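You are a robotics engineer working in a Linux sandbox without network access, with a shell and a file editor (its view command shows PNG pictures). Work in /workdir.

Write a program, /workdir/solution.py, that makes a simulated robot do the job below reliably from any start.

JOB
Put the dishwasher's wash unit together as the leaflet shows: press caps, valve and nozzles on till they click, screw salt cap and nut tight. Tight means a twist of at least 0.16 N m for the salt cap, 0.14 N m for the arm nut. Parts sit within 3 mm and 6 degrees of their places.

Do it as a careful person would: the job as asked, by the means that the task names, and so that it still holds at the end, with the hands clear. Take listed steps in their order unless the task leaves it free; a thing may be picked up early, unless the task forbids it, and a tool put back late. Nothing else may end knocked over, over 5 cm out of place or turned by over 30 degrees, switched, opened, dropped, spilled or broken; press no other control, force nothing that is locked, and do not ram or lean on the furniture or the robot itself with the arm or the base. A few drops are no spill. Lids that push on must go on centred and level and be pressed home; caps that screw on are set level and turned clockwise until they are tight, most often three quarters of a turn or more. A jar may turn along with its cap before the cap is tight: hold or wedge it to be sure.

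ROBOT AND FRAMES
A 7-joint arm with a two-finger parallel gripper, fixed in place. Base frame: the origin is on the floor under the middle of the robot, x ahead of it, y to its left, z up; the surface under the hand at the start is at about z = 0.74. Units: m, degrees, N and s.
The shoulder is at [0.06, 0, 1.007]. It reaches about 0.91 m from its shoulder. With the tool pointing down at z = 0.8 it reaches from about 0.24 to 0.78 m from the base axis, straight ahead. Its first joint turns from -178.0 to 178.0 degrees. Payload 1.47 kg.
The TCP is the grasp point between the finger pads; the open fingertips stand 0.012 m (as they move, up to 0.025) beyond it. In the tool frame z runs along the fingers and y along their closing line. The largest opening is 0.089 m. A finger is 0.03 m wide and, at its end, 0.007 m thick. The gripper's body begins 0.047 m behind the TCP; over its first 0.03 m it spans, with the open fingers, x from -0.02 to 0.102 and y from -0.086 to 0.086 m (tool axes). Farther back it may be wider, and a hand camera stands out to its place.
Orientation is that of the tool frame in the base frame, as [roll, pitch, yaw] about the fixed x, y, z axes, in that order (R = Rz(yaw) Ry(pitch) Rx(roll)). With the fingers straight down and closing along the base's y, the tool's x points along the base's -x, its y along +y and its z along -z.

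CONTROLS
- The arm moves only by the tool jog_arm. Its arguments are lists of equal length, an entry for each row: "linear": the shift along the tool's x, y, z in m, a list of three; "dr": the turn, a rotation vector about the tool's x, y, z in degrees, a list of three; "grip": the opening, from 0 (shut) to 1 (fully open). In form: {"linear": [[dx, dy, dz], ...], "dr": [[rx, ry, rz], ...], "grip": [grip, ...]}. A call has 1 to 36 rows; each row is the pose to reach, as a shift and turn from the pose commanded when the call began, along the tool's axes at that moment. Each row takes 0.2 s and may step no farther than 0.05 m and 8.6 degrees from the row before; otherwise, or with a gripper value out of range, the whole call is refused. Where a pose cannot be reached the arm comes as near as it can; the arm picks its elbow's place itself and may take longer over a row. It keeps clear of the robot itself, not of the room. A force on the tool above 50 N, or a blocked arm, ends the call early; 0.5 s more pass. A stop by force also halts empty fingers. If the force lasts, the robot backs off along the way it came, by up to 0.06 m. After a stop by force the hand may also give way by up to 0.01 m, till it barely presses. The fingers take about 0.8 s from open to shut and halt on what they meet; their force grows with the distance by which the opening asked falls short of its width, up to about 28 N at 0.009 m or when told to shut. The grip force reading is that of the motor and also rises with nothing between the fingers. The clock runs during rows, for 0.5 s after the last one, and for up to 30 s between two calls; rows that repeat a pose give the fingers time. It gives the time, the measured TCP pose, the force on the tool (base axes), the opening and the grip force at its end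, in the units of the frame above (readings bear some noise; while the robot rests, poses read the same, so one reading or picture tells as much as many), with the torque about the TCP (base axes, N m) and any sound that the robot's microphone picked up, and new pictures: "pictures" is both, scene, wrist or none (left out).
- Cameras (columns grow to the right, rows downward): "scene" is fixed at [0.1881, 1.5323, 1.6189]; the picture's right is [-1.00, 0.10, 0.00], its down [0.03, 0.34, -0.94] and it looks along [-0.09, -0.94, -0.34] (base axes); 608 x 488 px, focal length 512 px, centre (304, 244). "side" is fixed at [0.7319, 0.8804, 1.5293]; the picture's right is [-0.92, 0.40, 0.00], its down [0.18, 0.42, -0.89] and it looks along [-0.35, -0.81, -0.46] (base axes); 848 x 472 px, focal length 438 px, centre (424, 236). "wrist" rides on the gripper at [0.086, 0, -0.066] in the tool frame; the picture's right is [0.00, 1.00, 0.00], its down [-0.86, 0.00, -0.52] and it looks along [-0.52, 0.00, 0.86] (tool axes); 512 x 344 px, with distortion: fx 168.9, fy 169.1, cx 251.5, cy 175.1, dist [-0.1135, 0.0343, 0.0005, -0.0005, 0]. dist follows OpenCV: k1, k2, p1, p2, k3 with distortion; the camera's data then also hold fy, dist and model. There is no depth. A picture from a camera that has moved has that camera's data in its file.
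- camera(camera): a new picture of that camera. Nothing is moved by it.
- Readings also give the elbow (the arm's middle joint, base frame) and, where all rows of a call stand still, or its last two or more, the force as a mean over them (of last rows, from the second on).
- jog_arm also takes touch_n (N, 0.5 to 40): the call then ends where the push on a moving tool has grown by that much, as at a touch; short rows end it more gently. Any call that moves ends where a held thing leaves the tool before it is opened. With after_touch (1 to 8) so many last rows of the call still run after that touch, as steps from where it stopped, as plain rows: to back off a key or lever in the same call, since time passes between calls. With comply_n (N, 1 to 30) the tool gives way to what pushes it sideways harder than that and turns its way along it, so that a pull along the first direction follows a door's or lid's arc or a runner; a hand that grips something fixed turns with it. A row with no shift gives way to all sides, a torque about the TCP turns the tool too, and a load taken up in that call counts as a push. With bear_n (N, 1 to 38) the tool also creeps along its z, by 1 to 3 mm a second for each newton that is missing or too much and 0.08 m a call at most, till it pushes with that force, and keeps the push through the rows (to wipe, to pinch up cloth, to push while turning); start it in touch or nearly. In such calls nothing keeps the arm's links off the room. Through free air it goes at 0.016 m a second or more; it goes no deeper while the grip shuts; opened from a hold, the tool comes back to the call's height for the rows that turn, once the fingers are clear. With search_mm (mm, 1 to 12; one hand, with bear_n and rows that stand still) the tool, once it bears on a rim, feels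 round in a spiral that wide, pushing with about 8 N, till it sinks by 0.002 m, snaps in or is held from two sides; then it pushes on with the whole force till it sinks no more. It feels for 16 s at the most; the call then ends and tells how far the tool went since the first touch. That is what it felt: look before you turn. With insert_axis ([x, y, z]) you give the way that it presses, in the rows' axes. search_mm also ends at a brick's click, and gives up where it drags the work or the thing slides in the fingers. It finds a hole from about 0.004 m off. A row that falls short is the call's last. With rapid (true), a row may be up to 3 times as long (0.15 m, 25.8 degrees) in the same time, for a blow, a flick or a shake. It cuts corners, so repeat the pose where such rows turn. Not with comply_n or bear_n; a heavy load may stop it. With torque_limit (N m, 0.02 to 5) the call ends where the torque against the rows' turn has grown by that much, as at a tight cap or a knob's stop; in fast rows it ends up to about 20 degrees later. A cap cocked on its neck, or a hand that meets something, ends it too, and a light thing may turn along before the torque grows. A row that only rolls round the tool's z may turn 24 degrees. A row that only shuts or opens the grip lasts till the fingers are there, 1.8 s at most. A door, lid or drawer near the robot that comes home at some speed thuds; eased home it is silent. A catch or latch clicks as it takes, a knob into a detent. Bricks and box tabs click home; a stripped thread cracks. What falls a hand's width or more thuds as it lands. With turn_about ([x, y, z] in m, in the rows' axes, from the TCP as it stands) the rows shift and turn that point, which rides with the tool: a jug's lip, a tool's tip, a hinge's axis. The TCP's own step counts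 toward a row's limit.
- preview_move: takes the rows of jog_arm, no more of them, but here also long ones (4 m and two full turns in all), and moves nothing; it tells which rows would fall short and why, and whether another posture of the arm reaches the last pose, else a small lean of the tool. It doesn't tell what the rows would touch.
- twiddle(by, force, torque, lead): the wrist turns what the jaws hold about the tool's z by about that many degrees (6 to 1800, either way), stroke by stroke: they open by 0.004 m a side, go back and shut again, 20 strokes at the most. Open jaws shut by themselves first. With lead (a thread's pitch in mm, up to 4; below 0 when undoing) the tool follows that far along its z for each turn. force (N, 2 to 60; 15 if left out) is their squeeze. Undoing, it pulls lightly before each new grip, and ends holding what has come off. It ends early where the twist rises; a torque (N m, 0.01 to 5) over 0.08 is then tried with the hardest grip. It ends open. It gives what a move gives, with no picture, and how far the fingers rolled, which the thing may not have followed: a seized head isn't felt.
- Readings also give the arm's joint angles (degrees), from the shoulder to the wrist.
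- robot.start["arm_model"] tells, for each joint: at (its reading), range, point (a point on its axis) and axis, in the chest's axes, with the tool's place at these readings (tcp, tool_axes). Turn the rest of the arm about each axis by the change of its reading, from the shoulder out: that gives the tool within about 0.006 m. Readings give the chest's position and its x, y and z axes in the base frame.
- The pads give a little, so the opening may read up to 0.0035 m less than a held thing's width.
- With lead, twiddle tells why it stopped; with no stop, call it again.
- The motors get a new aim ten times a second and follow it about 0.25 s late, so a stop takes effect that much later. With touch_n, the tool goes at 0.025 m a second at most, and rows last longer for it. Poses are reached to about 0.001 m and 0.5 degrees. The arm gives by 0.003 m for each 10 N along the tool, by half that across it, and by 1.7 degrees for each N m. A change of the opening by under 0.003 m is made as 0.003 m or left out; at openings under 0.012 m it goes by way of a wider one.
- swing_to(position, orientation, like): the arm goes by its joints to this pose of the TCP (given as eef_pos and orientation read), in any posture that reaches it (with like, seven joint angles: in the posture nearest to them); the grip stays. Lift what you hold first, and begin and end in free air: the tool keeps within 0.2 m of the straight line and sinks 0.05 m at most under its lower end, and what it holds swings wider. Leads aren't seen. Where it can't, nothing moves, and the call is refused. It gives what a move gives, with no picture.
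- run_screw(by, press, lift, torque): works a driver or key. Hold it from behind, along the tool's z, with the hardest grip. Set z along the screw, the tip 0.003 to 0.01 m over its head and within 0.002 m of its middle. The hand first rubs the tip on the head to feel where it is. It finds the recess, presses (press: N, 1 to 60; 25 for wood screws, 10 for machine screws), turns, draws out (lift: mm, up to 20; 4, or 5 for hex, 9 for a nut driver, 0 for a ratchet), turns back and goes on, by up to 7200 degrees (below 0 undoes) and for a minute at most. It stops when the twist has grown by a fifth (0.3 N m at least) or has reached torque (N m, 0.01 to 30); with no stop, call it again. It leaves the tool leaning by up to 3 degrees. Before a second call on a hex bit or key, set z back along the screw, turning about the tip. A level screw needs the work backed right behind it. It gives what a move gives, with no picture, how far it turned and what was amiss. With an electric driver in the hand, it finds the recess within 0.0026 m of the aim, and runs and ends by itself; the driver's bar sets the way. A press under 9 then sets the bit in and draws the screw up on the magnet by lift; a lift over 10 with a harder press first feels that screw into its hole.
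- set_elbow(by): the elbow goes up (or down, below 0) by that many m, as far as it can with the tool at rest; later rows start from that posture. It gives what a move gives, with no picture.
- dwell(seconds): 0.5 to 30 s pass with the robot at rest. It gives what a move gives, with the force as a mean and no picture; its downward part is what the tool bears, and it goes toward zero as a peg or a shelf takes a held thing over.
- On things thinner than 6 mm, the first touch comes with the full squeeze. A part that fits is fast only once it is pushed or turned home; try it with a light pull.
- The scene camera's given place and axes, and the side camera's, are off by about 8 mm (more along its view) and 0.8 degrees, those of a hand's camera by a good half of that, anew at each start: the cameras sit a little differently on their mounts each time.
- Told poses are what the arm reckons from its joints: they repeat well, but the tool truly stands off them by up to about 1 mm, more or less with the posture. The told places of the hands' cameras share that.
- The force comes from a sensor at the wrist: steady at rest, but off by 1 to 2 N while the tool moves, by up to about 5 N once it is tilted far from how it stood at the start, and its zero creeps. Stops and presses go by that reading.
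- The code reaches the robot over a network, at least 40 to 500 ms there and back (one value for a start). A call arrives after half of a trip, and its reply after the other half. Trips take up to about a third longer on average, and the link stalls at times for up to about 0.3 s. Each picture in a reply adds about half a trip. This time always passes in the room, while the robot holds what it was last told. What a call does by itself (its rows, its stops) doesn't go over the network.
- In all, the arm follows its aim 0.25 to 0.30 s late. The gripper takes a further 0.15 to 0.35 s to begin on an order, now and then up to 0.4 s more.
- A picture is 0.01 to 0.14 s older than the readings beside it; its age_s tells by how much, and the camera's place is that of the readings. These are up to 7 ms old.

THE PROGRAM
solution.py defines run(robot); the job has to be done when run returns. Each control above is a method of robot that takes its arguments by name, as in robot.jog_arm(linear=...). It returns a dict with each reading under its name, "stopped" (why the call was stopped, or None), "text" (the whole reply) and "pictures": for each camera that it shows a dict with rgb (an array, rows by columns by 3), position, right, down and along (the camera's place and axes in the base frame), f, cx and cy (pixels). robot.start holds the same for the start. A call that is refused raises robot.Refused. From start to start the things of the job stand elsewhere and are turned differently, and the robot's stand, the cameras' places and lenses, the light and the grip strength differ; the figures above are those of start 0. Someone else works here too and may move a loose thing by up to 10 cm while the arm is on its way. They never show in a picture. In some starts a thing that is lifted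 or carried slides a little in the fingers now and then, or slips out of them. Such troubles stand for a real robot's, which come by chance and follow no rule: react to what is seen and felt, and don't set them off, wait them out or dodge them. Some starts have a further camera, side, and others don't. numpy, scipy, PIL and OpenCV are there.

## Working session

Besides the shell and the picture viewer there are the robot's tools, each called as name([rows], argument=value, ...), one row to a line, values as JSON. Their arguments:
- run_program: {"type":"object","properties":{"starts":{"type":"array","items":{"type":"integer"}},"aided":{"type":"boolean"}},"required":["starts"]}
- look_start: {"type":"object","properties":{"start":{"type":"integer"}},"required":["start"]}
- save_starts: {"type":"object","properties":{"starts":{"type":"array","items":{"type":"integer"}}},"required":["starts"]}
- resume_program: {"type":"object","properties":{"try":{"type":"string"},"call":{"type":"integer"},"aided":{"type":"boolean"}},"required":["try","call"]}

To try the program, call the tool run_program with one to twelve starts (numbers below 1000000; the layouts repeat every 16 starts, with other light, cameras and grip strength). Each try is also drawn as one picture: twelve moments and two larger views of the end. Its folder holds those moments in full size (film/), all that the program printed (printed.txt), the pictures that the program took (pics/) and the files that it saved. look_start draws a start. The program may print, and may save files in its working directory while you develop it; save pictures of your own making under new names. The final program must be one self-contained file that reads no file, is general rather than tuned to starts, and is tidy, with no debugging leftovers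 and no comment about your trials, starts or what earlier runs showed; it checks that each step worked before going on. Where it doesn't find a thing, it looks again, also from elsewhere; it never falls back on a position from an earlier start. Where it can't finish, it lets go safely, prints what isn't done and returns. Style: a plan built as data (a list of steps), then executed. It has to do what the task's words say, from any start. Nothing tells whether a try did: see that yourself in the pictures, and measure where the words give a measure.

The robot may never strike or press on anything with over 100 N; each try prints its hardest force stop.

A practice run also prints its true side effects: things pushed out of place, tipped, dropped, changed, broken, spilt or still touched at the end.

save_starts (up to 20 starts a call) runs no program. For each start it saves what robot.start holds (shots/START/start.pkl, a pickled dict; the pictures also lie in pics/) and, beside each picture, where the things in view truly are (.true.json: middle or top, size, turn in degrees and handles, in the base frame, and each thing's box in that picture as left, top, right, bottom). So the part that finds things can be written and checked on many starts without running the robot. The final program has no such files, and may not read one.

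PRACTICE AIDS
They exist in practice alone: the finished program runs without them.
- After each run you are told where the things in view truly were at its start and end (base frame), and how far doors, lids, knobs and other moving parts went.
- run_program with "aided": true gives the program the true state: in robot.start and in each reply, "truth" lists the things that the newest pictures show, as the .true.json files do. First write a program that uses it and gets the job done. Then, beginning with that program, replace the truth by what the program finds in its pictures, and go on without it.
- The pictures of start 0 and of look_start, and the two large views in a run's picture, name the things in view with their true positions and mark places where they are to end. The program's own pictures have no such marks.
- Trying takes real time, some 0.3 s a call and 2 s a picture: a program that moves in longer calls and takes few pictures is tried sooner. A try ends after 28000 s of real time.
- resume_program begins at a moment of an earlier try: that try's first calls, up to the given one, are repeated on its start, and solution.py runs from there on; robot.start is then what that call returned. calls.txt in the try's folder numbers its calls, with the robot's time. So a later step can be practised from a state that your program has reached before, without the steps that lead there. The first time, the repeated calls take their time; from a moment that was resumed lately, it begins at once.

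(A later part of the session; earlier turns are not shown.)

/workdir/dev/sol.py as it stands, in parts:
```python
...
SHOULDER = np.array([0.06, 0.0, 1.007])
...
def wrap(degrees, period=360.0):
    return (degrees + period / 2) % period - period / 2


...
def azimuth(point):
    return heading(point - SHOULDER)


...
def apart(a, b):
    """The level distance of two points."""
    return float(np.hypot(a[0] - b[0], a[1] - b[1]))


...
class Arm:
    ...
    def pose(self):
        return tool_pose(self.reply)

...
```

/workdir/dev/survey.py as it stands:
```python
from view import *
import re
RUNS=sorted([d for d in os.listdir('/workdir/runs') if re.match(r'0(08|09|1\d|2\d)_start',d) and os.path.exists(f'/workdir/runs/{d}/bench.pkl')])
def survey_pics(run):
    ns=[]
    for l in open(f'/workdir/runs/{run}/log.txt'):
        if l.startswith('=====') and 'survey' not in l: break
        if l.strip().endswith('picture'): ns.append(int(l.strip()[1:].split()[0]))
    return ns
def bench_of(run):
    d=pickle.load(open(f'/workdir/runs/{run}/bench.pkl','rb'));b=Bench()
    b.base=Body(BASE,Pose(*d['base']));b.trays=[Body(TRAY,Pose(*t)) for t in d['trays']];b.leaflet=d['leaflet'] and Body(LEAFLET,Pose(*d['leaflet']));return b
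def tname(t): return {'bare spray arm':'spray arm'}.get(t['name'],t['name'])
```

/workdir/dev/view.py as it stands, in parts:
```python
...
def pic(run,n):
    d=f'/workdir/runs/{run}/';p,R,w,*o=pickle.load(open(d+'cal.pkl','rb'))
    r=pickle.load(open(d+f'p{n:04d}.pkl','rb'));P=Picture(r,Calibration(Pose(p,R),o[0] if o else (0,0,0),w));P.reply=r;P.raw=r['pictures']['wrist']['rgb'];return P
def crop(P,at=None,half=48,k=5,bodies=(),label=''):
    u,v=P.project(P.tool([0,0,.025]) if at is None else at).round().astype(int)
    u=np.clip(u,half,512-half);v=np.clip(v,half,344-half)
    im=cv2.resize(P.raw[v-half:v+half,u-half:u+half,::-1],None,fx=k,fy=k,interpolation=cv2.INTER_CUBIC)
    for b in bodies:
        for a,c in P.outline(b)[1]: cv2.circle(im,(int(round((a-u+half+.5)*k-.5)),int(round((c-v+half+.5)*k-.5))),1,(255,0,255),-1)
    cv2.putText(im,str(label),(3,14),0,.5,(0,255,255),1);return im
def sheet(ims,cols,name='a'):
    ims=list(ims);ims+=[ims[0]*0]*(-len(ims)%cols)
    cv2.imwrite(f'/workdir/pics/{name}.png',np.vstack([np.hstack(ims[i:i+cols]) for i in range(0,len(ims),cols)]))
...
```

```bash
cd /workdir && grep -n "press the blue nozzle (-77" -A400 runs/011_start31/log.txt | grep -n "nadir\|in hand\|slid\|TROUBLE\|picture" | head -12; grep -n "press the blue nozzle (77" -A22 runs/011_start31/log.txt | cut -c1-170; cat shots/15/pics/*.true.json | python3 -c "
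import sys,json,re
s=sys.stdin.read()
for m in re.finditer(r'\{[^{}]*\"name\": \"[^\"]*(tray|nozzle)[^{}]*\}',s): print(m.group(0)[:300].replace('\n',''))"
```

```text
3:715-  #432 picture
4:716-   nadir [ 0.47  0.02 -0.53] 0.96 0.96
7:719-  #435 picture
11:723-   in hand [ 0.25  0.5  29.2 ] roll 0 tilt 0
12:724-  #438 picture
14:726-  #440 picture
15:727-   slid 0.25 0.71 0.71
22:734-  #443 picture
27:739-  #445 picture
32:744-   X slid e [ 0.11 -0.25] d 2.1 F [ 2.56 -0.  ] 2.4
34:746-  #448 picture
47:759-  #455 picture
763:===== press the blue nozzle (77, 0)
764-  #456 t953 jog_arm 23  p[456.5, 103.9, 805.6] F[-0.6, 0.2, 0.7] Tz-0.03 w24.7/0 j3,7 0,-36
765-  #457 picture
766-   nadir [ 0.18 -0.16  0.22] 0.9 0.9
767-  #458 t955 jog_arm 6  p[512.5, 171.4, 823.5] F[-0.5, 0.1, 0.8] Tz-0.02 w24.7/0 j3,7 3,-30
768-  #459 t958 jog_arm 8 {'touch_n': 6} p[511.5, 170.6, 793.2] F[-0.3, 0.2, 0.5] Tz-0.02 w24.7/0 j3,7 3,-29
769-  #460 picture
770-   hover [-1.   -1.67 -0.29] 0.92
771-  #461 t959 jog_arm 5 {'touch_n': 4} p[512.1, 171.0, 774.3] F[-0.4, 0.3, 0.8] Tz-0.03 w24.7/0 j3,7 2,-29
772-  #462 t961 jog_arm 1  p[512.0, 170.9, 774.2] F[-0.7, 0.2, 0.7] Tz-0.01 w16.0/28 j3,7 2,-29
773-   in hand [-0.22 -0.15 30.2 ] roll 30 tilt 0
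774-  #463 picture
775-  #464 t965 jog_arm 15  p[324.3, 325.0, 896.6] F[-0.5, 0.1, -0.2] Tz-0.01 w17.9/28 j3,7 18,29
776-  #465 picture
777-   slid -2.5 0.21 0.08
778-   TROUBLE the blue nozzle has slid in the fingers
779-  #466 t969 jog_arm 16  p[537.4, 133.2, 824.5] F[-0.3, -0.1, -0.2] Tz-0.01 w16.0/28 j3,7 -2,-0
780-  #467 t972 jog_arm 25 {'touch_n': 3} p[538.1, 134.2, 782.0] F[-0.1, 0.4, 1.1] Tz0.01 w16.0/28 j3,7 -1,-1 stopped in row 11: the force on the tool changed by as much 
781-  #468 t973 jog_arm 1  p[538.1, 134.1, 781.9] F[-0.5, 0.2, 0.6] Tz-0.02 w24.3/0 j3,7 -1,-1
782-  #469 t975 jog_arm 5  p[537.3, 134.4, 826.5] F[-0.4, 0.3, 0.5] Tz-0.03 w24.3/0 j3,7 -1,-1
783-  #470 t978 jog_arm 9  p[536.8, 134.2, 1120.6] F[-0.7, 0.1, 0.6] Tz-0.01 w24.3/0 j3,7 -1,-0
784-  #471 t979 swing_t 0 {'position': [0.45, 0.11, 1.12], 'orientation': [180.0, 0.0, 15.72], 'like': [15.72, 0.0, 0.0, 100.0, 0.0, 80.0, 0.0]} p[444.5, 108.1, 1120.1] F
785-  #472 t982 jog_arm 12  p[357.1, 210.0, 898.8] F[-0.1, 0.3, 0.4] Tz-0.01 w24.3/0 j3,7 10,-7
{"name": "nozzle", "centre": [0.61, 0.051, 0.753], "size": [0.016, 0.016, 0.018], "yaw": -59.0, "tilt": 0, "foot_top_z": [0.744, 0.762], "box": [199, 278, 204, 284]}
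{"name": "nozzle", "centre": [0.61, 0.051, 0.753], "size": [0.016, 0.016, 0.018], "yaw": -59.0, "tilt": 0, "foot_top_z": [0.744, 0.762]}
{"name": "nozzle", "centre": [0.61, 0.051, 0.753], "size": [0.016, 0.016, 0.018], "yaw": -59.0, "tilt": 0, "foot_top_z": [0.744, 0.762], "box": [266, 191, 273, 201]}
```

```bash
cd /workdir && diff <(cat old/src011/*.py) <(cat src/*.py) | grep -c '^[<>]' && grep -n "def give" -A3 src/30_arm.py && cd dev && python3 - <<'E'
from view import *
S=[('011_start31',457),('011_start31',460),('011_start31',463),('011_start31',465)]
sheet([crop(pic(r,n),half=90,k=3,label=f'{r[-2:]} {n}',at=np.array([.512,.171,.75]) if n<465 else None) for r,n in S],4)
E
```

```text
148
41:def give(point):
42-    """How far the aim has to lead the tool for each newton of downward push; the arm yields upward and outward."""
43-    return -(0.00028 + 0.0014 * apart(point, SHOULDER) ** 2) * UP - 0.00024 * level(azimuth(point))
44-
```

View /workdir/pics/a.png

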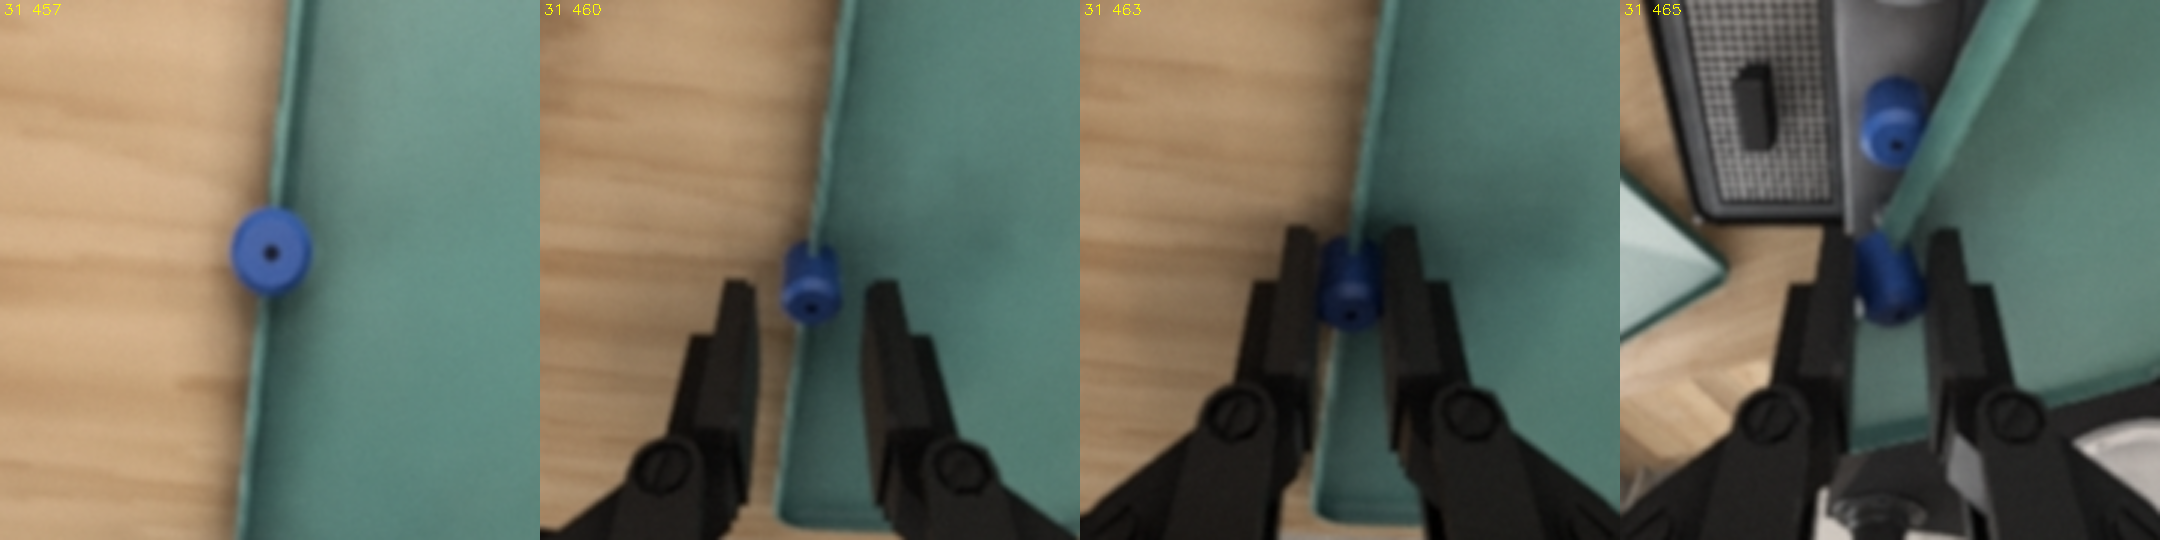

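```bash
cd /workdir && python3 - <<'E'
import cv2,numpy as np,glob
ims=[cv2.resize(cv2.imread(f'shots/{s}/pics/000_scene.png' if glob.glob(f'shots/{s}/pics/000_scene.png') else sorted(glob.glob(f'shots/{s}/pics/*scene.png'))[0]),None,fx=.66,fy=.66,interpolation=cv2.INTER_AREA) for s in (0,1,2,3,5,7,9,15)]
h,w=min(i.shape[0] for i in ims),min(i.shape[1] for i in ims)
ims=[i[:h,:w] for i in ims]
cv2.imwrite('pics/a.png',np.vstack([np.hstack(ims[:4]),np.hstack(ims[4:])]))
E
cd dev; python3 - <<'E'
from survey import *
seen=set()
for run in RUNS:
    k=int(run.split('start')[1])%16
    if k in seen: continue
    seen.add(k);b=bench_of(run)
    f=lambda x:'r%.2f az%4.0f yaw%4.0f'%(apart(x.pose.p,SHOULDER),azimuth(x.pose.p),wrap(x.pose.yaw-azimuth(x.pose.p),180))
    print(k,'base',f(b.base),'|',' | '.join(map(f,b.trays)))
E
```

```text
10 base r0.56 az  44 yaw -14 | r0.59 az  78 yaw -24 | r0.60 az  12 yaw  33
11 base r0.57 az  50 yaw -12 | r0.65 az  76 yaw -32 | r0.62 az  19 yaw  26
12 base r0.49 az  39 yaw  25 | r0.53 az  78 yaw -25 | r0.58 az   6 yaw  38
14 base r0.44 az  44 yaw -89 | r0.61 az  78 yaw -14 | r0.60 az  12 yaw  33
15 base r0.49 az  46 yaw -25 | r0.57 az  80 yaw -23 | r0.56 az  10 yaw  35
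0 base r0.47 az -18 yaw -70 | r0.60 az -50 yaw  50 | r0.41 az  23 yaw -16
2 base r0.52 az  43 yaw  16 | r0.63 az  74 yaw -16 | r0.64 az  15 yaw  30
3 base r0.53 az  49 yaw  67 | r0.66 az  78 yaw -33 | r0.62 az  19 yaw  26
8 base r0.45 az  40 yaw   3 | r0.57 az  71 yaw -21 | r0.63 az   9 yaw  36
9 base r0.64 az  50 yaw  -3 | r0.59 az  23 yaw  22 | r0.71 az  84 yaw -29
1 base r0.56 az  58 yaw  -6 | r0.55 az  21 yaw  24 | r0.70 az  87 yaw -36
4 base r0.47 az  39 yaw  18 | r0.55 az  75 yaw -13 | r0.58 az   6 yaw  40
5 base r0.47 az  39 yaw -80 | r0.53 az  75 yaw -26 | r0.59 az   6 yaw  40
6 base r0.57 az  50 yaw -28 | r0.67 az  78 yaw -25 | r0.62 az  19 yaw  26
7 base r0.58 az  45 yaw  27 | r0.63 az  74 yaw -25 | r0.64 az  15 yaw  30
13 base r0.58 az  47 yaw  83 | r0.66 az  78 yaw -27 | r0.64 az  15 yaw  30
```

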